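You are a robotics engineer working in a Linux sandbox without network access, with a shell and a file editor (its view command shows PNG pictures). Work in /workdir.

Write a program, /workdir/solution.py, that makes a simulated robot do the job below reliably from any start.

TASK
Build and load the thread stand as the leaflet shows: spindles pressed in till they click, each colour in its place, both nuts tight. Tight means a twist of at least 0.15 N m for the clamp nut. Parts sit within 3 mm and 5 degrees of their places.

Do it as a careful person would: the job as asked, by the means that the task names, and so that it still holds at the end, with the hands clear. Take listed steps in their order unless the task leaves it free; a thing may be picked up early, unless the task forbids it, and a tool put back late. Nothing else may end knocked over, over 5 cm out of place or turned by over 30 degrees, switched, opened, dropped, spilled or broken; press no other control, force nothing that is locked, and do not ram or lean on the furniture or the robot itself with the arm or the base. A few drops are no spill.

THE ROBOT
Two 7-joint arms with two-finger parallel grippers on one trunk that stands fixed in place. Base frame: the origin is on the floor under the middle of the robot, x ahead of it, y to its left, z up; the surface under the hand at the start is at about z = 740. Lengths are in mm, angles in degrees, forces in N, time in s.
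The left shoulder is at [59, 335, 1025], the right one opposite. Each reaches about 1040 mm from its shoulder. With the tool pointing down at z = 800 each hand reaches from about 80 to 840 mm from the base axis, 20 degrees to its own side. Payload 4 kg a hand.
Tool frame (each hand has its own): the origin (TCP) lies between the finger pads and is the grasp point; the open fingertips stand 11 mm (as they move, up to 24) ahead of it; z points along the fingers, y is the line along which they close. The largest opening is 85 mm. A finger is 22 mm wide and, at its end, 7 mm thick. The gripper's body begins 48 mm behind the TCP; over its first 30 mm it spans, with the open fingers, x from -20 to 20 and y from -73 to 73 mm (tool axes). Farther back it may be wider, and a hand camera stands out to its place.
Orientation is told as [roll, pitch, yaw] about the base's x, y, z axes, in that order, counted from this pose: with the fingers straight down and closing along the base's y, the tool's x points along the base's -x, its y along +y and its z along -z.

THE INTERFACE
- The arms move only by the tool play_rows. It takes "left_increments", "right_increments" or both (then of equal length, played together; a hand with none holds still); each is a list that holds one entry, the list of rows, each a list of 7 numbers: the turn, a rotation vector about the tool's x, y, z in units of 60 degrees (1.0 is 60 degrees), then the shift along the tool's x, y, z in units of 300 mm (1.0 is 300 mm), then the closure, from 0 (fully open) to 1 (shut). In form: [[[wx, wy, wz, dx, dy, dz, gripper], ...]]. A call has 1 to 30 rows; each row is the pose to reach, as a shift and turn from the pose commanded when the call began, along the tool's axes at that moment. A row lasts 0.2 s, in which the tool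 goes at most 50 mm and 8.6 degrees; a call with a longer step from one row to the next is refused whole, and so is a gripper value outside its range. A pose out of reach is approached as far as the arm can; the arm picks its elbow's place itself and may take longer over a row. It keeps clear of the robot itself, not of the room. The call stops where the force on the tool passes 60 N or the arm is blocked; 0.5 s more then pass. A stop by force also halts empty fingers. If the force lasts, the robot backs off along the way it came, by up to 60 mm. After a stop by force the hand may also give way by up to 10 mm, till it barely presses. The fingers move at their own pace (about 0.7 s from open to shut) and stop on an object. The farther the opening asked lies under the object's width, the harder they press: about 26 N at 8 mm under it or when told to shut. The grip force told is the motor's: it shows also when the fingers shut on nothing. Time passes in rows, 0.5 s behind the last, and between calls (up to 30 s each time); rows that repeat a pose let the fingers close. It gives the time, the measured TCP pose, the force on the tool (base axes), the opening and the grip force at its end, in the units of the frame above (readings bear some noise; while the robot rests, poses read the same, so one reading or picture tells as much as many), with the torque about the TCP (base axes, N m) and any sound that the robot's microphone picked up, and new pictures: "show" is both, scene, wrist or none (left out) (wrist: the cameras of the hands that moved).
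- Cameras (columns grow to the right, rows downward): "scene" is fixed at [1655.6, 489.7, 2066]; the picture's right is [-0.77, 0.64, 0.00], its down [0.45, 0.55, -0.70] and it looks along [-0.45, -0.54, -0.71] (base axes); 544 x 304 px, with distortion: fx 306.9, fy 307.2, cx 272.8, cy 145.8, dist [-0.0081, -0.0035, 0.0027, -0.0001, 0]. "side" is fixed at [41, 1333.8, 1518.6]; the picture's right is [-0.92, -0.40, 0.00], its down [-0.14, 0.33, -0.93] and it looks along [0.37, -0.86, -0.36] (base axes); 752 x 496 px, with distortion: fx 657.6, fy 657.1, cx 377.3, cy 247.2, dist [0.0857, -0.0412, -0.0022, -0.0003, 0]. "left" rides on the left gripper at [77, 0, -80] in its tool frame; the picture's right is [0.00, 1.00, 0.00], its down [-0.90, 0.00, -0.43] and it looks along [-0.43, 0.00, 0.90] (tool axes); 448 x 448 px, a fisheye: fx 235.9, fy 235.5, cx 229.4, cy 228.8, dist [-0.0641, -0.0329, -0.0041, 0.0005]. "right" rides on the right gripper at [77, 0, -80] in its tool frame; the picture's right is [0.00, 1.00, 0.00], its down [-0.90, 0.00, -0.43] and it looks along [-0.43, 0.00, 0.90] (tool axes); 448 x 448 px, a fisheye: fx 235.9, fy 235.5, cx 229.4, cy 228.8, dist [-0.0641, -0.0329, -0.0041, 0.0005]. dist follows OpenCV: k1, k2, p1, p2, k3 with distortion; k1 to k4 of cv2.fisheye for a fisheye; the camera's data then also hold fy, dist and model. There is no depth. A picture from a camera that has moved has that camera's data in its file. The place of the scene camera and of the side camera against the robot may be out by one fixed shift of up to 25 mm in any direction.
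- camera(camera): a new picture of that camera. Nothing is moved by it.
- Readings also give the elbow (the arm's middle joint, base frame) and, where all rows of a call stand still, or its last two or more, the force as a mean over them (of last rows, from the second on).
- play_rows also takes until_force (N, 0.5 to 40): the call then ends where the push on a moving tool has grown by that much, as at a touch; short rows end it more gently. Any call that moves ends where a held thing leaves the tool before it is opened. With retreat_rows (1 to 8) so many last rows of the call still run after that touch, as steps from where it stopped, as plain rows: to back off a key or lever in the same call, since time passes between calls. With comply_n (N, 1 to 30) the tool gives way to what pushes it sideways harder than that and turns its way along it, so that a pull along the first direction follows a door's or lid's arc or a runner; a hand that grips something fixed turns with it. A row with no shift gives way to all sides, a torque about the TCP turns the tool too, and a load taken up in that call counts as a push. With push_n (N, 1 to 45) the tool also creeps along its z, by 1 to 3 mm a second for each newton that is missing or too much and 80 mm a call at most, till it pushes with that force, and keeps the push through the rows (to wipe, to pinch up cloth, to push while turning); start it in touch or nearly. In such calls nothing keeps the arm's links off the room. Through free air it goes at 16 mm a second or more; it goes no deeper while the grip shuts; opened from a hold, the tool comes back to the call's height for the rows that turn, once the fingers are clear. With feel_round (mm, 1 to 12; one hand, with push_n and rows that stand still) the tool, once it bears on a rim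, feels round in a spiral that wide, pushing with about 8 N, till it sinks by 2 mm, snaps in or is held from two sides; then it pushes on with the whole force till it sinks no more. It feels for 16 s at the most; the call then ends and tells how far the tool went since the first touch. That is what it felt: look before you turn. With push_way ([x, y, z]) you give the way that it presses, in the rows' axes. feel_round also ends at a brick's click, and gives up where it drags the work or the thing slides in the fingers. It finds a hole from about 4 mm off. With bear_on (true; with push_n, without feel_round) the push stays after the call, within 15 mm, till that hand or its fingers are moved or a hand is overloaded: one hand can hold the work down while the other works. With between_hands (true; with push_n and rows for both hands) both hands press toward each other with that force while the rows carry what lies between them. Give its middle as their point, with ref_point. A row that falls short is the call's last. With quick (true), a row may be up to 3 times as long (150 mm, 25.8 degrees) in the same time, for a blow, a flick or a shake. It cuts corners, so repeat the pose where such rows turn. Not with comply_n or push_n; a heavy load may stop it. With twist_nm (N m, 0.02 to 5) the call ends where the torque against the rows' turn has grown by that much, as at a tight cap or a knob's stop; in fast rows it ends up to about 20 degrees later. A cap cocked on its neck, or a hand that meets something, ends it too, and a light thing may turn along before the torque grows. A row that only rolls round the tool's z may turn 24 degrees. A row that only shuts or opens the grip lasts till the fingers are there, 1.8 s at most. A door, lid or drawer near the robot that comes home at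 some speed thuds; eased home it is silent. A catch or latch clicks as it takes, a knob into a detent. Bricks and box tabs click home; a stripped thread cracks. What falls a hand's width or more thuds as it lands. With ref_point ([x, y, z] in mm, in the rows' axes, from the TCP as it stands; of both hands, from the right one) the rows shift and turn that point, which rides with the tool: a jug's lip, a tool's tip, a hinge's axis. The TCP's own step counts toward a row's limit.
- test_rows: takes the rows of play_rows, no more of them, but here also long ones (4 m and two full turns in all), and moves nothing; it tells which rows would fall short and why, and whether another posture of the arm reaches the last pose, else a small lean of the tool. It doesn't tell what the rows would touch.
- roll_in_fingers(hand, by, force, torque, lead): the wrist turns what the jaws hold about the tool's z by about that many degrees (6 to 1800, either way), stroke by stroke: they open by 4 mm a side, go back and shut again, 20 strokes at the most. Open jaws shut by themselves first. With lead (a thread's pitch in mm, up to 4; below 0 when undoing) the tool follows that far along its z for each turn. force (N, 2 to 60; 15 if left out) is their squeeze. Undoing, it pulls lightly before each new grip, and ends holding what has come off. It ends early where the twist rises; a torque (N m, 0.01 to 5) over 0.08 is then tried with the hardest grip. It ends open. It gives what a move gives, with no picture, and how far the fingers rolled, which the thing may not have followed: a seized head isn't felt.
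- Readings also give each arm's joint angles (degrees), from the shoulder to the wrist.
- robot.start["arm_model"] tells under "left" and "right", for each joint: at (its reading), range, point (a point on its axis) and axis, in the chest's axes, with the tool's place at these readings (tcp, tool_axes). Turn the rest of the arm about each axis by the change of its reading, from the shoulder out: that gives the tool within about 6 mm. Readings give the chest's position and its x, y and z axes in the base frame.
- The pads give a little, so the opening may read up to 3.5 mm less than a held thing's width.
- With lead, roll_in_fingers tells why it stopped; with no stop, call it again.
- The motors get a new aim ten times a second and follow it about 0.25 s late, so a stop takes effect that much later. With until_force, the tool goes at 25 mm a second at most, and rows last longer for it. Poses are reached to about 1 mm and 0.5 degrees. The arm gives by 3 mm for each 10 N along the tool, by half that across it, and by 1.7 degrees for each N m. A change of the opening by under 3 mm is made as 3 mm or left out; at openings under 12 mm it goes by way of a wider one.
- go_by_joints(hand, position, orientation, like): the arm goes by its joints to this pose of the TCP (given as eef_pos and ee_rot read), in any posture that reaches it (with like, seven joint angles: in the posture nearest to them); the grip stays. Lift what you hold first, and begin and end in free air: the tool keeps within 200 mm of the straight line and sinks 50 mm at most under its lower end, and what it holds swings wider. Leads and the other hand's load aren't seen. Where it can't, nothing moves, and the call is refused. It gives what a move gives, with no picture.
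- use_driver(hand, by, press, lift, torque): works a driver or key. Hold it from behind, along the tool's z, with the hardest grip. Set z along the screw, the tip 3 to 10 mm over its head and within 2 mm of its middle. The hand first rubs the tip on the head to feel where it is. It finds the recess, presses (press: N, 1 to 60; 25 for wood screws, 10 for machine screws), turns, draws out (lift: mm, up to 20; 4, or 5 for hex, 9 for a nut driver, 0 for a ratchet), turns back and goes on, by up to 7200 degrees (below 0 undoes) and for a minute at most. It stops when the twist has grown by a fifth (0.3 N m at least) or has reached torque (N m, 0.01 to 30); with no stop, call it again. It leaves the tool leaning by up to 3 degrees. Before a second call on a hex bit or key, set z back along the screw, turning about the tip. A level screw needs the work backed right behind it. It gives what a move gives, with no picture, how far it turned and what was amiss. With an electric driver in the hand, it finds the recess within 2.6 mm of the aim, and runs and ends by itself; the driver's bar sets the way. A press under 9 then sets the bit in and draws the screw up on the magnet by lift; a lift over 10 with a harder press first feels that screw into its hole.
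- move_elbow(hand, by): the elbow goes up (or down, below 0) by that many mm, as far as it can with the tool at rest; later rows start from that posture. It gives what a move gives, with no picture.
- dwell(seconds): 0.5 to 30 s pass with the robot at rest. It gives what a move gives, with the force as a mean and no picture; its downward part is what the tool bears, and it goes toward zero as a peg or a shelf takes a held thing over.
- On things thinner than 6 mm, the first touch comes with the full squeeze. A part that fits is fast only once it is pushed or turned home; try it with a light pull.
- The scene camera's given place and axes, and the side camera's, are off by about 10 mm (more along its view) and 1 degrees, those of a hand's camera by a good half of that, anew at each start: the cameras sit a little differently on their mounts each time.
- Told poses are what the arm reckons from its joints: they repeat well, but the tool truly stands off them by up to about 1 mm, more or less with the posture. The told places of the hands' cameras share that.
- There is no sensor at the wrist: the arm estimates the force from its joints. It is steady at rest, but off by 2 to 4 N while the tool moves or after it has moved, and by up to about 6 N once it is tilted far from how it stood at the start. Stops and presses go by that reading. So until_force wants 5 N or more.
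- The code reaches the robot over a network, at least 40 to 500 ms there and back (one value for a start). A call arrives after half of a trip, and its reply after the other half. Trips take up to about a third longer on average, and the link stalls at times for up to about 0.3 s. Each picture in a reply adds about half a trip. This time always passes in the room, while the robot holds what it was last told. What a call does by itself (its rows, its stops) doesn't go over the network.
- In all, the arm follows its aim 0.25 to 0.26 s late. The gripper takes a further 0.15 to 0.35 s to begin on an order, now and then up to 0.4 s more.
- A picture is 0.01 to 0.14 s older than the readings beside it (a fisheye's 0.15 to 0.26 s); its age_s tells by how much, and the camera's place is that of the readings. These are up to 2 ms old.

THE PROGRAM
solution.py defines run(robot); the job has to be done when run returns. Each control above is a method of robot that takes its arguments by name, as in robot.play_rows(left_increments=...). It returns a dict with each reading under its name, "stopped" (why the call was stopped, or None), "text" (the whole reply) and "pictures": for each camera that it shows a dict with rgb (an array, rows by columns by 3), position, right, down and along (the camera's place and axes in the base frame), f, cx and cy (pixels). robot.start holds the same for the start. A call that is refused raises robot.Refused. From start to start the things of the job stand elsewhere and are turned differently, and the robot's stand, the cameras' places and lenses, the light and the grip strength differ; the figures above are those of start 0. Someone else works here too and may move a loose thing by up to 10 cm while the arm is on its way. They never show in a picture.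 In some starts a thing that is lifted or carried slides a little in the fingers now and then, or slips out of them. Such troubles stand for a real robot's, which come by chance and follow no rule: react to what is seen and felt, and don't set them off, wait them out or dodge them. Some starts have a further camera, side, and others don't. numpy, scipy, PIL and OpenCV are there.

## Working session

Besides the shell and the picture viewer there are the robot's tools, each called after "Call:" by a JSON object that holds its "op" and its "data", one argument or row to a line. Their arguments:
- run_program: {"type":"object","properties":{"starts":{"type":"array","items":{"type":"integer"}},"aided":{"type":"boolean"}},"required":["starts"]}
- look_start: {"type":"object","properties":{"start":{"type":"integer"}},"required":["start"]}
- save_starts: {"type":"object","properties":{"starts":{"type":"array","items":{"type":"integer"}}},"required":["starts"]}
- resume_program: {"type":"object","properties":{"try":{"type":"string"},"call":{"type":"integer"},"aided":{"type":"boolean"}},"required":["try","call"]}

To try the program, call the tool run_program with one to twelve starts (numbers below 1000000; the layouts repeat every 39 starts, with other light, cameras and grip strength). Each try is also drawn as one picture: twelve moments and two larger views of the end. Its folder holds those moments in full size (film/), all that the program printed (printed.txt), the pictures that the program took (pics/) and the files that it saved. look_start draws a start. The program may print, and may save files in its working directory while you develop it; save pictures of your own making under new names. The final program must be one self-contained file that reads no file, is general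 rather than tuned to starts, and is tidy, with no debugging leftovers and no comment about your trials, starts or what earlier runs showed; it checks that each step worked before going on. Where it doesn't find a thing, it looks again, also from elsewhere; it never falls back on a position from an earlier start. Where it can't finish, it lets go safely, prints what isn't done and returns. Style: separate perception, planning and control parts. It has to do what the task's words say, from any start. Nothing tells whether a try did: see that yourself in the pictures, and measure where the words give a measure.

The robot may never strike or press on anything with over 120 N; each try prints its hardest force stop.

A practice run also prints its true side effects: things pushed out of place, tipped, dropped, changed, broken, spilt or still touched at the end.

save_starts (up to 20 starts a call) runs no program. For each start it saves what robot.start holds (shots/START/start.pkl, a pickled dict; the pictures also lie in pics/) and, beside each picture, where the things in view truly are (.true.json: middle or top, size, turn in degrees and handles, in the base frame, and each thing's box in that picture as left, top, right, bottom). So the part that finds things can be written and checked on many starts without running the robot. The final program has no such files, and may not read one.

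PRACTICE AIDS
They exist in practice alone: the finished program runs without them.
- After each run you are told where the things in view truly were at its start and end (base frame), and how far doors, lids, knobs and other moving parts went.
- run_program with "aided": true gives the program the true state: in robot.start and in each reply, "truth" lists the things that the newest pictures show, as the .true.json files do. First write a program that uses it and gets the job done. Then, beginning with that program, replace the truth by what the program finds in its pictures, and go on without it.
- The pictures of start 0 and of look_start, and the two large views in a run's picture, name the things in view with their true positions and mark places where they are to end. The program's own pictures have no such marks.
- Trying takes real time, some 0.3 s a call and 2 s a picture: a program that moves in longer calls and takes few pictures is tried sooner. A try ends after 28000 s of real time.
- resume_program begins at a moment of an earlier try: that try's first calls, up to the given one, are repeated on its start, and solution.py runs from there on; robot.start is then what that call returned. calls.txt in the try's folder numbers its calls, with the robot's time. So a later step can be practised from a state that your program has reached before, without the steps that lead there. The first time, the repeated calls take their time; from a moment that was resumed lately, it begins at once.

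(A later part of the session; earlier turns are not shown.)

```bash
cd /workdir && wc -l src/*.py && cat src/a_geometry.py src/b_hand.py src/b_kit.py
```

```text
  209 src/a_geometry.py
   50 src/b_hand.py
  101 src/b_kit.py
  366 src/c_sight.py
  220 src/d_motion.py
   14 src/e1.py
   25 src/e2.py
   20 src/e3.py
   18 src/e4.py
    7 src/e5.py
   30 src/e6.py
   14 src/e7.py
   32 src/e8.py
   94 src/f_arm.py
   12 src/g_test.py
   85 src/kin.py
   20 src/xj.py
   55 src/xlib.py
 1372 total
"""Builds and loads the thread stand in the order of its leaflet.

Lengths are in mm, angles in degrees, forces in N. A pose is a 4 x 4 matrix, in the robot's base
frame unless its name says otherwise. The file has five parts: geometry, the kit, perception,
planning and control.
"""
import re
from dataclasses import dataclass, field
from functools import cached_property, lru_cache, reduce

import cv2
import numpy as np
from scipy import ndimage
from scipy.optimize import least_squares
from scipy.spatial.transform import Rotation

# ======================================================================================
# Geometry
# ======================================================================================

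X, Y, UP = np.eye(3)
TOOL_DOWN = np.diag([-1.0, 1.0, -1.0])
HANDS = ("left", "right")


def dot(a, b):
    return np.einsum("...i,...i->...", a, b)


def cross(a, b):
    return a[..., [1, 2, 0]] * b[..., [2, 0, 1]] - a[..., [2, 0, 1]] * b[..., [1, 2, 0]]


def norm(v):
    return np.sqrt(dot(v, v))


def unit(v):
    v = np.asarray(v, float)
    return v / (norm(v)[..., None] + 1e-12)


def angle_between(a, b):
    return np.degrees(np.arccos(np.clip(dot(unit(a), unit(b)), -1, 1)))


def angle_about(axis, a, b):
    """The signed turn about an axis that takes direction a to direction b."""
    across = dot(a, b) - dot(a, axis) * dot(b, axis)
    return np.degrees(np.arctan2(dot(axis, cross(a, b)), across))


def direction(azimuth, tilt=90.0):
    """The unit vector that leans by tilt from the vertical toward the azimuth."""
    a, t = np.radians(azimuth), np.radians(tilt)
    return np.array([np.cos(a) * np.sin(t), np.sin(a) * np.sin(t), np.cos(t)])


def pose_of(position=(0, 0, 0), rotation=np.eye(3)):
    pose = np.eye(4)
    pose[:3, :3], pose[:3, 3] = rotation, position
    return pose


def turn(axis, degrees=1.0):
    return pose_of(rotation=cv2.Rodrigues(np.radians(axis) * degrees)[0])


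def turn_about(point, axis, degrees):
    pose = turn(axis, degrees)
    return shifted(pose, point - pose[:3, :3] @ point)


def turn_vector(rotation):
    return Rotation.from_matrix(rotation[:3, :3]).as_rotvec(degrees=True)


def inverse(pose):
    return np.linalg.inv(pose)


def shifted(pose, by):
    moved = np.array(pose, float)
    moved[..., :3, 3] += by
    return moved


def nudged(pose, change):
    """The pose after a shift (change[:3]) and a turn (change[3:6]) in its own axes."""
    return pose @ shifted(turn(change[3:6]), change[:3])


def apply(pose, points):
    return np.asarray(points, float) @ pose[:3, :3].T + pose[:3, 3]


def axis_pose(origin, axis):
    """A pose with z along the axis and y level."""
    axis = unit(axis)
    y = unit(cross(UP, axis)) if abs(axis[2]) < 0.9999 else unit(cross(axis, X))
    return pose_of(origin, np.stack([cross(y, axis), y, axis], axis=1))


def blend(start, end, share):
    step = turn(turn_vector(inverse(start) @ end), share)
    return shifted(start @ step, share * (end[:3, 3] - start[:3, 3]))


def grid(*axes):
    return np.stack(np.meshgrid(*axes, indexing="ij"), axis=-1).reshape(-1, len(axes)).astype(float)


def spread(low, high, spacing):
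    """Evenly spaced values from low to high, at most that far apart."""
    return np.linspace(low, high, int(np.ceil(abs(high - low) / spacing)) + 1)


def ramp(value, none, full):
    """Rises from 0 to 1 as the value goes from none to full."""
    return np.clip((value - none) / (full - none), 0, 1)


def circle(count):
    angles = 2 * np.pi * np.arange(count) / count
    return np.stack([np.cos(angles), np.sin(angles), 0 * angles], axis=1)


@dataclass
class Solid:
    """A box, or a round body about its own z, given by its middle and its half sizes.

    A round body has a radius at either end; only its outline heeds the smaller one.
    """
    pose: np.ndarray
    half: np.ndarray
    radii: tuple = ()

    def moved(self, pose):
        return Solid(pose @ self.pose, self.half, self.radii)

    def corners(self):
        return apply(self.pose, grid((-1, 1), (-1, 1), (-1, 1)) * self.half)

    def vertices(self):
        if not self.radii:
            return self.corners()
        rings = [radius * circle(32) + end * self.half[2] * UP for radius, end in zip(self.radii, (-1, 1))]
        return apply(self.pose, np.vstack(rings))

    def skin(self, spacing):
        """Points all over the surface."""
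        x, y, z = (spread(-half, half, spacing) for half in self.half)
        if self.radii:
            radii = spread(0, self.half[0], spacing)
            rings = [(radii[-1], h) for h in z] + [(r, h) for r in radii[:-1] for h in z[[0, -1]]]
            points = np.vstack([r * circle(int(6.3 * r / spacing) + 1) + h * UP for r, h in rings])
        else:
            points = grid(x, y, z)
            points = points[np.isclose(np.abs(points), self.half).any(1)]
        return apply(self.pose, points)

    def entry(self, origins, ways, grow=0.0):
        """After how many of its ways each ray meets the solid; infinite where it misses."""
        start = (origins - self.pose[:3, 3]) @ self.pose[:3, :3]
        way = ways @ self.pose[:3, :3] + 1e-7
        half = self.half + grow
        one, other = (-half - start) / way, (half - start) / way
        enter, leave = np.minimum(one, other).max(-1), np.maximum(one, other).min(-1)
        if self.radii:
            start, way = start[..., :2], way[..., :2]
            nearest = -dot(start, way) / dot(way, way)
            room = (half[0] ** 2 - dot(start, start)) / dot(way, way) + nearest ** 2
            chord = np.sqrt(np.maximum(room, 0))
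            enter, leave = np.maximum(enter, nearest - chord), np.minimum(leave, nearest + chord)
        return np.where((enter < leave) & (leave > 0), enter, np.inf)


def box(x, y, z):
    """A box between the given bounds on each axis."""
    bounds = np.array([x, y, z], float)
    return Solid(pose_of(bounds.mean(1)), np.ptp(bounds, axis=1) / 2)


def cylinder(radius, z, x=0.0, y=0.0, top_radius=None):
    radii = (radius, radius if top_radius is None else top_radius)
    return Solid(pose_of((x, y, np.mean(z))), np.array([max(radii), max(radii), np.ptp(z) / 2]), radii)


def beam(start, end, width, thickness):
    """A box from one point to another in the y-z plane, so wide along x."""
    along = unit(np.subtract(end, start))
    pose = pose_of(np.add(start, end) / 2, np.stack([X, cross(along, X), along], axis=1))
    return Solid(pose, np.array([width, thickness, norm(np.subtract(end, start))]) / 2)


def near_line(solids, start, end, reach):
    """Those of the solids that may come within reach of the line from start to end."""
    middles = np.reshape([solid.pose[:3, 3] for solid in solids], (-1, 3)) - start
    along = np.clip(middles @ unit(end - start), 0, norm(end - start))
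    apart = norm(middles - np.outer(along, unit(end - start)))
    return [solid for solid, distance in zip(solids, apart) if distance < reach + np.linalg.norm(solid.half)]


def hidden(solids, eye, points, grow=0.0):
    """Which of the points lie behind one of the solids, seen from the eye."""
    ways, covered = points - eye, np.zeros(points.shape[:-1], bool)
    for solid in solids:
        covered |= solid.entry(eye, ways, grow) < 1
    return covered


# ======================================================================================
# The hand and the kit
# ======================================================================================

FULL_GAP = 85.0
PAD_WIDTH, PAD_LENGTH = 22.0, 37.5
LENS_IN_TOOL = np.array([77.0, 0.0, -80.0])
PALM = box((-20, 20), (-32, 32), (-110, -48))
HAND_BODY = [PALM, box((-20, 20), (-73, 73), (-98, -72)), cylinder(43, (-250, -92)),
             box((66, 99), (-22, 22), (-118, -84)), box((30, 90), (-20, 20), (-150, -105)),
             box((-52, -25), (-25, 25), (-123, -87)), box((0, 86), (-48, 48), (-174, -143)),
             cylinder(62, (-370, -250))]


def fingertip(gap):
    """How far the fingertips stand ahead of the TCP at an opening."""
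    return np.sqrt(57.15 ** 2 - (gap / 2 - 4.9) ** 2) - 32.6


def both_sides(solids):
    return solids + [solid.moved(turn(UP, 180)) for solid in solids]


def finger_ends(gap):
    y, tip = gap / 2, fingertip(gap)
    return both_sides([box((-PAD_WIDTH / 2, PAD_WIDTH / 2), (y, y + 7.5), (tip - PAD_LENGTH, tip)),
                       beam((0, y + 7, tip - 7), (0, y + 10, tip - 44), 18, 9)])


def finger_links(gap):
    y, tip = gap / 2, fingertip(gap)
    return both_sides([beam((0, y + 10, tip - 42), (0, y + 26, tip - 50), 24, 13),
                       beam((0, y + 23, tip - 43), (0, 67, -86), 28, 14),
                       beam((0, y + 8, tip - 37), (0, 13, -88), 39, 13)])


def skin_of(solids, spacing):
    return np.vstack([solid.skin(spacing) for solid in solids])


@lru_cache(maxsize=None)
def hand_shape(gap, coarse=False):
    """Points on the hand, in groups with the room that each wants beside it and under it."""
    wide = 5 if coarse else 1
    return ((skin_of(finger_ends(gap), 4.5 * wide), 2.5, 1.8),
            (skin_of(finger_links(gap), 9 * wide), 5.0, 3.0),
            (skin_of(HAND_BODY[:-1], 16 * wide), 10.0, 7.0),
            (skin_of(HAND_BODY[-1:], 28 * wide), 20.0, 15.0))


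TABLE, MAT_TOP = 740.0, 752.0
TINTS = {"red": (0.55, 0.23, 0.22), "yellow": (0.47, 0.40, 0.13), "blue": (0.23, 0.29, 0.48),
         "green": (0.27, 0.46, 0.27), "purple": (0.34, 0.24, 0.42), "teal": (0.19, 0.41, 0.40),
         "orange": (0.52, 0.31, 0.17), "wood": (0.42, 0.345, 0.235), "grey": (0.333, 0.333, 0.333)}
LOOKS = [*TINTS, "dark", "pale", "paper"]


@dataclass(eq=False)
class Kind:
    """What a kind of thing is like. Its own z points up when it is in its place."""
    name: str
    look: str
    solids: list
    openings: list = ()         # flat solids that show dark from the side of their z
    tilts: tuple = (0,)         # the leans in which it can come to rest
    levels: tuple = (MAT_TOP,)  # the heights on which it can rest
    twins: int = 1              # how many turns about its z look alike; 0 for a round thing
    reversible: bool = False    # whether it is the same upside down

    @cached_property
    def vertices(self):
        return np.vstack([solid.vertices() for solid in self.solids])

    @cached_property
    def middle(self):
        return (self.vertices.min(0) + self.vertices.max(0)) / 2

    @cached_property
    def size(self):
        return norm(np.ptp(self.vertices, axis=0))

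    @cached_property
    def skin(self):
        return skin_of(self.solids, 6.0)


@dataclass(eq=False)
class Thing:
    kind: Kind
    pose: np.ndarray
    support: float = 0.0        # the share of its outline that the pictures bear out

    @property
    def solids(self):
        return [solid.moved(self.pose) for solid in self.kind.solids]

    @property
    def middle(self):
        return apply(self.pose, self.kind.middle)

    @property
    def tilt(self):
        return angle_between(self.pose[:3, 2], UP)


def opening(radius, z, x=0.0, y=0.0, facing=1):
    return cylinder(radius, (0, 0)).moved(shifted(turn(X, 90 - 90 * facing), (x, y, z)))


def cone(colour):
    solids = [cylinder(22, (0, 3)), cylinder(21, (3, 55), top_radius=18),
              cylinder(18, (55, 63), top_radius=12), cylinder(11, (63, 68))]
    return Kind(f"{colour} cone", "pale" if colour == "white" else colour, solids, [opening(7, 68), opening(7, 0, facing=-1)],
                (0, 94), (TABLE, MAT_TOP), twins=0)


# Places on the base, as the leaflet shows them: x toward its back row, y toward hole 1.
HOLES = grid((40, -40), (72, 0, -72), (0,))
THREADS = ("red", "yellow", "blue", "green", "white", "purple")
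CONES = [cone(colour) for colour in THREADS]
SOCKETS = grid((0,), (128, -128), (-14,))
SEAT = np.array([-58.0, -128.0, -6.0])
FLANGE, SHOULDER, BAR_THICKNESS = 4.0, 150.0, 8.0

BASE = Kind("base", "teal", [box((-75, 75), (-110, 110), (-14, 0))] + both_sides([box((-22, 22), (112, 144), (-14, 15))]),
            [opening(4, 0, x, y) for x, y, _ in HOLES] + both_sides([box((-7.3, 7.3), (120.7, 135.3), (15, 15))]),
            levels=(MAT_TOP + 4,), twins=2)
BASE_FITTINGS = [box((-75, 75), (-145, 145), (-18, -14)), cylinder(14, (-14, SEAT[2]), *SEAT[:2]),
                 cylinder(2.5, (SEAT[2], SEAT[2] + 13), *SEAT[:2])]
SPINDLE = Kind("spindle", "dark", [cylinder(3.85, (-11, 0)), cylinder(17, (0, FLANGE)), cylinder(6.45, (FLANGE, 39)),
                                   cylinder(6.45, (39, 48), top_radius=3.5)],
               tilts=(0, 39, 86, 106, 121), levels=(TABLE, MAT_TOP, MAT_TOP + 12), twins=0)
BOBBIN = Kind("bobbin", "pale", [cylinder(10.4, (0, 12))], [opening(3.3, 12), opening(3.3, 0, facing=-1)],
              (0, 42, 90), (TABLE, MAT_TOP), twins=0, reversible=True)
NUT = Kind("nut", "dark", [cylinder(12.5, (0, 12))], [opening(3, 12), opening(3, 0, facing=-1)],
           (0, 42, 90), (TABLE, MAT_TOP), twins=0, reversible=True)
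POST = Kind("post", "pale", [box((-7, 7), (-7, 7), (0, SHOULDER)), cylinder(3, (SHOULDER, 169))],
            tilts=(90,), levels=(MAT_TOP, MAT_TOP + 16), twins=4)
BAR = Kind("guide bar", "teal", [box((-11, 11), (-142, 142), (0, BAR_THICKNESS))],
           both_sides([opening(4, BAR_THICKNESS, y=128)]), levels=(MAT_TOP, MAT_TOP + 10), twins=2)
EYELETS = [box((-46, 46), (y - 6.5, y + 6.5), (2, BAR_THICKNESS)) for y in (-72, 0, 72)]

MAT = Kind("mat", "grey", [box((-262, 262), (-430, 430), (0, MAT_TOP - TABLE))], levels=(TABLE,), twins=2)
RACK = Kind("rack", "wood", [box((-54, 54), (-87.5, 87.5), (0, 12))],
            [opening(4.5, 12, x, y) for x, y in grid((-31, 31), (-65, 0, 65))], twins=2)
HOLDER = Kind("post holder", "wood", [box((-20, 20), (-60, 60), (0, 26))], twins=2)
HOLDER_PLACES = grid((0,), (40, -40), (0,))
LEAFLET = Kind("leaflet", "paper", [box((-97, 97), (-210, 210), (0, 2))], twins=2)
LEAFLET_BOARD = beam((0, -97, 2), (0, 97, 250), 420, 4).moved(turn(UP, -90))
```

```bash
cd /workdir && cat src/c_sight.py
```

```text
# ======================================================================================
# Perception
# ======================================================================================

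DOUBTFUL, LIKELY, SURE = 0.42, 0.6, 0.78


class View:
    """A picture from a hand's fisheye camera, with the camera's place and what the hand hides."""
    FIELD = 208
    SHRINK = 4

    def __init__(self, picture, tool, gap, mount, bench):
        axes = np.transpose([picture[name] for name in ("right", "down", "along")])
        self.told = pose_of(picture["position"], Rotation.from_matrix(axes).as_matrix())
        self.focus = np.array([picture["f"], picture["fy"]])
        self.centre = np.array([picture["cx"], picture["cy"]])
        self.distortion = np.r_[picture["dist"][::-1], 1.0]
        self.rgb = np.ascontiguousarray(picture["rgb"])
        self.hand = [solid.moved(tool) for solid in finger_ends(gap) + finger_links(gap) + [PALM]]
        self.bench = bench
        self.remount(mount)

    def remount(self, mount):
        """Corrects the camera's told place by how it truly sits on the hand."""
        self.pose = nudged(self.told, mount)
        self.eye = self.pose[:3, 3]

    def project(self, points):
        local = (points - self.eye) @ self.pose[:3, :3]
        radius = np.sqrt(local[..., 0] ** 2 + local[..., 1] ** 2) + 1e-9
        angle = np.minimum(np.arctan2(radius, local[..., 2]), 1.25)
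        scale = angle * np.polyval(self.distortion, angle ** 2) / radius
        return local[..., :2] * scale[..., None] * self.focus + self.centre

    @staticmethod
    def sample(image, pixels):
        flat = pixels.reshape(-1, pixels.shape[-2], 2).astype(np.float32)
        return cv2.remap(image, flat, None, cv2.INTER_LINEAR).reshape(pixels.shape[:-1] + image.shape[2:])

    def shows(self, point):
        return norm(point - self.eye) < 480 and self.sample(self.usable, self.project(point[None]))[0] > 0.9

    @cached_property
    def usable(self):
        """One where a pixel is within the lens's circle and not on the hand."""
        rows, columns = self.rgb.shape[:2]
        pixels = (grid(np.arange(rows // self.SHRINK), np.arange(columns // self.SHRINK))[:, ::-1] + 0.5) * self.SHRINK
        offsets, angles = (pixels - self.centre) / self.focus, np.linspace(0, 1.25, 60)
        angle = np.interp(norm(offsets), angles * np.polyval(self.distortion, angles ** 2), angles)
        rays = np.c_[unit(offsets) * np.sin(angle)[:, None], np.cos(angle)] @ self.pose[:3, :3].T
        free = (norm(pixels - self.centre) < self.FIELD) & ~hidden(self.hand, self.eye, self.eye + 300 * rays, grow=2.5)
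        return cv2.resize(free.reshape(rows // self.SHRINK, -1).astype(np.float32), (columns, rows))

    @cached_property
    def image(self):
        """The picture with the grey of the mat as one."""
        image = cv2.GaussianBlur(self.rgb.astype(np.float32), (0, 0), 0.7)
        pixels = self.project(self.bench)
        colours = self.sample(image, pixels)[self.sample(self.usable, pixels) > 0.9]
        greys = colours[(np.ptp(colours, axis=1) < 0.22 * colours.max(1)) & (colours.max(1) > 70)]
        return image / (np.median(greys, axis=0) if len(greys) > 15 else np.float32(135))

    @cached_property
    def likeness(self):
        """For each pixel, how well it agrees with each of the looks, and then whether it is usable."""
        value = self.image.max(2)
        shares = (self.image + 0.02) / (self.image + 0.02).sum(2, keepdims=True)
        off = {name: norm(shares - np.float32(tint)) for name, tint in TINTS.items()}
        looks = {name: ramp(off[name], 0.11, 0.055) * ramp(value, 0.3, 0.5) for name in TINTS}
        looks["wood"] = ramp(off["grey"], 0.06, 0.10) * ramp(off["wood"], 0.12, 0.08) * ramp(value, 0.8, 1.05)
        looks["grey"] = ramp(off["grey"], 0.08, 0.05)
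        looks["dark"] = ramp(np.log(value + 0.02), -0.1, -1.1) * ramp(off["grey"], 0.14, 0.08)
        looks["paper"] = ramp(off["grey"], 0.09, 0.06) * ramp(value, 1.1, 1.3)
        looks["pale"] = ramp(value, 0.8, 1.5) * ramp(off["grey"], 0.08, 0.05)
        return (np.dstack([looks[name] for name in LOOKS] + [np.ones_like(value)]) * self.usable[..., None]).astype(np.float32)


def outline(kind, eye, spacing):
    """Points on a kind's contour and on its openings as seen from an eye in its own frame.

    Returns the points, the way outward at each, and which of them lie on an opening.
    """
    lens = inverse(axis_pose(eye, kind.middle - eye))

    def flat(points):
        local = apply(lens, points)
        return local[:, :2] / local[:, 2:]

    facing = [solid for solid in kind.openings if dot(unit(eye - solid.pose[:3, 3]), solid.pose[:3, 2]) > 0.35]
    loops = [solid.vertices() for solid in kind.solids + facing]
    loops = [loop[cv2.convexHull(flat(loop).astype(np.float32), returnPoints=False)[:, 0]] for loop in loops]
    parts, walls = [], []
    for index, loop in enumerate(loops):
        sides = np.roll(loop, -1, axis=0) - loop
        ends = np.cumsum(norm(sides))
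        walls.append(unit(cross(sides, loop - eye)))
        marks = spread(0, ends[-1], min(spacing, ends[-1] / (12 if index < len(kind.solids) else 20)))[1:] - 0.5
        side = np.searchsorted(ends, marks)
        points = loop[side] + sides[side] - unit(sides[side]) * (ends[side] - marks)[:, None]
        parts.append((points, walls[-1][side], np.full(len(side), index >= len(kind.solids))))
    points, outward, is_opening = (np.concatenate(values) for values in zip(*parts))
    beside = points + 0.8 * outward - eye
    shown = is_opening | np.all([(beside @ wall.T).max(1) > 0 for wall in walls[:len(kind.solids)]], axis=0)
    return points[shown], outward[shown], is_opening[shown]


@lru_cache(maxsize=None)
def round_outline(kind, slant):
    """The outline of a round kind, seen at a slant to its axis from the side of its x."""
    return outline(kind, kind.middle + 300 * direction(0, slant), 5.0)


def edge_misses(view, thing, reach, blockers):
    """How far the picture's edges lie from a thing's outline, in pixels, looking within reach.

    Returns the outline's points, how each moves in the picture, the misses and the edges' strengths.
    """
    kind, pose = thing.kind, thing.pose
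    spacing = max(norm(view.eye - thing.middle) / 110, kind.size / 45)
    points, outward, is_opening = outline(kind, apply(inverse(pose), view.eye), spacing)
    points, outward = apply(pose, points), outward @ pose[:3, :3].T
    pixels = view.project(points)
    normals = unit(view.project(points + outward) - pixels)
    slopes = np.stack([dot(view.project(points + axis) - pixels, normals) for axis in np.eye(3)], axis=1)
    offsets = np.arange(-reach - 1.0, reach + 1.1, 0.5)
    lines = pixels[:, None] + offsets[:, None] * normals[:, None]
    colours = view.sample(view.image, lines)
    changes = colours[:, 2:] - colours[:, :-2]
    dark_inside = is_opening | (kind.look == "dark")
    rise = np.where(dark_inside[:, None], changes.mean(2), norm(changes) / np.sqrt(3))
    peaks = (rise[:, 1:-1] >= rise[:, :-2]) & (rise[:, 1:-1] > rise[:, 2:])
    best = np.argmax(peaks * np.tanh(rise[:, 1:-1] / (0.05 * reach)) * np.exp(-0.7 * (offsets[2:-2] / reach) ** 2), axis=1)
    before, top, after = (rise[np.arange(len(best)), best + k] for k in range(3))
    misses = offsets[2:-2][best] + 0.25 * (before - after) / np.minimum(before - 2 * top + after, -1e-6)
    strengths = ramp(top, 0.012, 0.05) * peaks[np.arange(len(best)), best]
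    seen = (view.sample(view.usable, pixels + 2 * normals) > 0.9) & ~hidden(blockers, view.eye, points + outward, grow=-1.0)
    return points[seen], slopes[seen], np.where(strengths > 0, misses, reach)[seen], strengths[seen]


def fitted(thing, views, slack, blockers=(), frame=None, reaches=(6, 4, 3, 2, 2)):
    """The thing moved so that its outline lies on the edges in the views.

    slack tells how far it may be expected to shift and to turn, along the axes of the frame.
    """
    frame = pose_of(thing.middle) if frame is None else frame
    stiffness = np.diag(1 / np.r_[slack, 0.5] ** 2)
    change, start = np.zeros(7), inverse(frame) @ thing.pose
    in_front = [near_line(blockers, view.eye, thing.middle, thing.kind.size / 2) for view in views]
    for reach in reaches:
        found = [edge_misses(view, thing, reach, solids) for view, solids in zip(views, in_front)]
        points, slopes, misses, strengths = (np.concatenate(values) for values in zip(*found))
        slopes, arms = slopes @ frame[:3, :3], apply(inverse(frame), points) - change[:3]
        rows = np.c_[slopes, np.radians(cross(arms, slopes)), np.ones(len(points))]
        misses, step = misses - change[6], np.zeros(7)
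        for _ in range(4):
            weights = strengths / (1 + ((misses - rows @ step) / (0.3 * reach)) ** 2) ** 2
            weighted = rows.T * weights / 2
            step = np.linalg.solve(weighted @ rows + stiffness, weighted @ misses - stiffness @ change)
        change += step
        thing = Thing(thing.kind, nudged(frame, change) @ start)
    borne = strengths * ramp(np.abs(misses - rows @ step), 1.3, 0.5)
    thing.support = borne.sum() / max(len(borne), 25 * len(views[:3]))
    return thing


def resting(kind, tilt, azimuth, level=0.0):
    """The pose in which a kind rests on a level with its middle over the origin."""
    pose = turn(UP, azimuth) @ turn(Y, tilt)
    return shifted(pose, (level - apply(pose, kind.vertices)[:, 2].min()) * UP - apply(pose, kind.middle) * (1, 1, 0))


def edge_field(view, lens, size, scale):
    """The view's edges on a square that faces it, as complex numbers along the way it gets brighter."""
    side = (np.arange(size) - size // 2) * scale
    pixels = view.project(apply(lens, grid(side, side, (0,))).reshape(size, size, 3))
    patch = cv2.GaussianBlur(np.log(view.sample(view.image, pixels) + 0.1), (0, 0), 0.6)
    slopes = np.gradient(patch, axis=0) + 1j * np.gradient(patch, axis=1)
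    steepest = np.take_along_axis(slopes, np.abs(slopes).argmax(2)[..., None], 2)[..., 0]
    strength = ramp(np.abs(steepest), 0.015, 0.07) * (view.sample(view.usable, pixels) > 0.9)
    return strength, steepest / (np.abs(steepest) + 1e-9)


def guesses(kind, views, places, count=3):
    """The few stances, at any of the places on the table, whose outlines lie best on the views' edges."""
    size, scale = 128, 1.4
    spin = np.clip(700 / kind.size, 10, 22)
    stances = [resting(kind, tilt, azimuth) for tilt in kind.tilts
               for azimuth in (spread(0, 360, spin)[1:] if tilt else [0])]
    shifts = np.vstack([places + level * UP for level in kind.levels])
    centre, scores = shifts.mean(0), np.zeros((len(stances), len(shifts)))
    for view in views:
        lens = axis_pose(centre + 15 * UP, view.eye - centre)
        strength, way = edge_field(view, lens, size, scale)
        signed, unsigned = (ndimage.gaussian_filter(strength * way ** k, 0.8).astype(np.complex64).ravel() for k in (1, 2))
        offsets = np.round((shifts - centre) @ lens[:3, :2] / scale).astype(int) @ (size, 1)
        for stance, score in zip(stances, scores):
            sight = lens[:3, 2] @ stance[:3, :3]
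            pose = shifted(stance, centre) @ turn(UP, angle_about(UP, X, sight))
            points, outward, is_opening = round_outline(kind, 3 * round(angle_between(sight, UP) / 3))
            cells = (np.round(apply(inverse(lens) @ pose, points)[:, :2] / scale).astype(int) + size // 2) @ (size, 1)
            normals = (outward @ pose[:3, :3].T @ lens[:3, :2] @ (1, -1j)).astype(np.complex64)
            share = 0.6 * (is_opening | (kind.look == "dark")).astype(np.float32)
            cells = cells + offsets[:, None]
            agreement = dot(share * normals, signed.take(cells, mode="clip")) + dot((1 - share) * normals ** 2, unsigned.take(cells, mode="clip"))
            score += agreement.real / len(points) / len(views)
    chosen = []
    for index in np.argsort(-scores.max(1)):
        thing = Thing(kind, shifted(stances[index], shifts[scores[index].argmax()]), scores[index].max())
        if len(chosen) < count and all(angle_between(thing.pose[:3, 2], other.pose[:3, 2]) > 22 for other in chosen):
            chosen.append(thing)
    return [thing for thing in chosen if thing.support > max(0.22, 0.7 * chosen[0].support)]


def settled(thing, views, others):
    """A loose thing fitted to the views. One that is nearly upright is stood on what lies under it."""
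    if thing.tilt > 1:
        thing = fitted(thing, views, (8, 8, 6, 15, 15, 15), others)
    if thing.kind.reversible and thing.tilt > 90:
        thing.pose = turn_about(thing.middle, thing.pose[:3, 0], 180) @ thing.pose
    if thing.tilt > 12:
        return thing
    pose = turn_about(thing.middle, unit(cross(thing.pose[:3, 2], UP)), thing.tilt) @ thing.pose
    above = pose[:3, 3] + 14 * UP
    drop = min(solid.entry(above, -UP) for solid in near_line(others, above, above - 50 * UP, 0))
    pose[2, 3] = above[2] - np.clip(drop, 0, 28)
    return fitted(Thing(thing.kind, pose), views, (8, 8, 0.1, 0.05, 0.05, 3), others)


def is_plausible(thing, views, others):
    """Whether the thing has the colour of its kind and is not sunk into something else."""
    skin = apply(thing.pose, thing.kind.skin[thing.kind.skin[:, 2] >= 0])
    shares = np.mean([view.sample(view.likeness, view.project(skin)).mean(0) for view in views], axis=0)
    colours = {look: shares[LOOKS.index(look)] for look in THREADS if look in LOOKS}
    colour = max(colours, key=colours.get) if max(colours.values()) > 0.15 else None
    sunk = np.zeros(len(skin), bool)
    for solid in near_line(others, thing.middle, thing.middle + UP, thing.kind.size / 2):
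        sunk |= solid.entry(skin, UP, grow=-2.5) < 0
    return colour == (thing.kind.look if thing.kind.look in colours else None) and sunk.mean() < 0.08


def nearest_views(views, point, count):
    return sorted((view for view in views if view.shows(point)), key=lambda view: norm(view.eye - point))[:count]


class Search:
    """Looks for things within an area by laying the views over each other at various heights."""

    def __init__(self, views, centre, half, step=2.5):
        self.views, self.step = views, step
        shape = np.ceil(2 * np.asarray(half) / step).astype(int) + 1
        self.cells = grid(*map(np.arange, shape), (0,)).reshape(*shape, 3) * step + np.r_[centre[:2] - half, 0]
        self.open = np.ones(shape, bool)
        self._layers = {}

    def layer(self, look, level):
        """A likeness on a level plane, as a mean over the views that gives near ones more weight."""
        level = 2 * self.step * round(level / (2 * self.step))
        if level not in self._layers:
            points, total = self.cells + level * UP, 0
            for view in self.views:
                weights = np.minimum(300 ** 2 / dot(points - view.eye, points - view.eye), 2).astype(np.float32) ** 2
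                total = total + view.sample(view.likeness, view.project(points)) * weights[..., None]
            self._layers[level] = total[..., :-1] / (total[..., -1:] + 0.05)
        return np.ascontiguousarray(self._layers[level][..., LOOKS.index(look)])

    def rule_out(self, solids):
        """Nothing else is looked for under or over these solids."""
        for solid in solids:
            near = norm(self.cells[..., :2] - solid.pose[:2, 3]) < norm(solid.half) + 6
            self.open[near] &= np.isinf(solid.entry(self.cells[near] + 2000 * UP, -UP, grow=4.0))

    def flat_thing(self, kind, blockers=()):
        """Where the footprint of a kind that rests in only one way stands out best, fitted to the views."""
        size = kind.size
        half, options = int(size / 2 / self.step) + 6, []
        for azimuth in spread(0, 360 / kind.twins if kind.tilts[0] == 0 else 360, max(2, 150 * self.step / size))[1:]:
            stance = resting(kind, kind.tilts[0], azimuth)
            inside = np.zeros((2 * half + 1,) * 2, np.uint8)
            for solid in kind.solids:
                corners = apply(stance, solid.vertices())[:, 1::-1] / self.step + half
                cv2.fillConvexPoly(inside, cv2.convexHull(np.round(16 * corners).astype(np.int32)), 1, shift=4)
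            rim = inside - cv2.erode(inside, np.ones((7, 7)))
            around = cv2.dilate(inside, np.ones((7, 7))) - inside
            for level in kind.levels:
                layer = self.layer(kind.look, level + apply(stance, kind.solids[0].vertices())[:, 2].max())
                score = cv2.filter2D(layer, -1, rim / rim.sum() - around / around.sum(), borderType=cv2.BORDER_CONSTANT) * self.open
                options.append((score.max(), shifted(stance, self.cells.reshape(-1, 3)[score.argmax()] + level * UP)))
        thing = Thing(kind, max(options, key=lambda option: option[0])[1])
        return fitted(thing, self.views, (8, 8, 0.5 if len(kind.levels) == 1 else 5, 0.05, 0.05, 3), blockers, reaches=(8, 6, 4, 3, 2, 2))

    def blobs(self, kind, count):
        """The places where a small patch with the kind's look stands out most."""
        def patches(layer, width):
            disc = cv2.getStructuringElement(cv2.MORPH_ELLIPSE, (2 * int(0.9 * width / self.step) + 1,) * 2)
            return cv2.GaussianBlur(cv2.morphologyEx(layer, cv2.MORPH_TOPHAT, disc), (0, 0), width / 5 / self.step)

        width, height = np.ptp(kind.vertices, axis=0)[[0, 2]]
        score = patches(self.layer(kind.look, MAT_TOP + min(width, height) / 2), width)
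        for hole in kind.openings[:1]:
            score += 0.7 * patches(self.layer("dark", MAT_TOP + height), 2 * hole.half[0])
        peaks = (score == ndimage.maximum_filter(score, 9)) & (score > 0.05) & self.open
        return self.cells[peaks][np.argsort(-score[peaks])[:count]]

    def loose_things(self, kind, count, others):
        """Up to so many things of a kind that may lie in any way, the surest first."""
        found, was_open = [], self.open.copy()
        for blob in self.blobs(kind, count + int(800 / kind.size)):
            views = nearest_views(self.views, blob + MAT_TOP * UP, 4)
            places = self.cells[self.open & (norm(self.cells - blob) < 0.3 * kind.size)]
            if len(views) < 2 or len(places) < 9:
                continue
            fits = [settled(guess, views, others) for guess in guesses(kind, views, places)]
            fits = [thing for thing in fits if thing.support > DOUBTFUL and is_plausible(thing, views, others)]
            if fits:
                found.append(max(fits, key=lambda thing: thing.support + 0.08 * (thing.tilt < 1)))
                self.rule_out(found[-1].solids if found[-1].support > LIKELY else [])
            if sum(thing.support > SURE for thing in found) == count:
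                break
        self.open = was_open
        return sorted(found, key=lambda thing: -thing.support)[:count + 2]


def dark_spot(view, point, radius, reach):
    """Where the dark spot of this radius that lies nearest to a point on a level face shows, or None."""
    side = spread(-reach - 2 * radius, reach + 2 * radius, 0.3)
    points = point + grid(side, side, (0,)).reshape(len(side), len(side), 3)
    pixels = view.project(points)
    green = view.sample(view.image, pixels)[..., 1]
    ground = np.median(green)
    labels, count = ndimage.label((green < 0.55 * ground) | (view.sample(view.usable, pixels) < 0.9))
    spots = []
    for label in set(range(1, count + 1)) - set(np.r_[labels[[0, -1]].ravel(), labels[:, [0, -1]].ravel()]):
        blob = labels == label
        if 0.5 < blob.sum() * 0.3 ** 2 / (np.pi * radius ** 2) < 1.6:
            weights = ramp(green, 0.75 * ground, 0.45 * ground) * ndimage.binary_dilation(blob, iterations=6)
            spots.append(np.tensordot(weights, points, 2) / weights.sum())
    return view.project(min(spots, key=lambda spot: norm(spot - point))) if spots else None


def calibrate(views, base):
    """From one hand's views of the base's holes: the base's pose, and how the camera sits on the hand.

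    Returns None if the holes do not show or do not agree.
    """
    spots = HOLES - 1.1 * UP
    slack = np.array([8, 8, 8, 1, 1, 1, 100, 100, 0.8, 30])

    def unpack(values):
        for view in views:
            view.remount(values[:6])
        return nudged(base, np.r_[values[6:9], 0, 0, values[9]]), values[:6]

    def misses(values):
        pose, _ = unpack(values)
        return np.concatenate([view.project(apply(pose, spot)) - pixel for view, spot, pixel in seen] + [0.4 * values / slack])

    values = np.zeros(len(slack))
    for reach in (22, 8, 4):
        pose, _ = unpack(values)
        seen = [(view, spot, dark_spot(view, apply(pose, spot), 4.0, reach)) for view in views for spot in spots]
        seen = [sighting for sighting in seen if sighting[2] is not None]
        values = least_squares(misses, values, loss="soft_l1", f_scale=0.5, x_scale=slack).x
    return unpack(values) if len(seen) >= 18 and np.median(np.abs(misses(values))) < 0.5 else None
```

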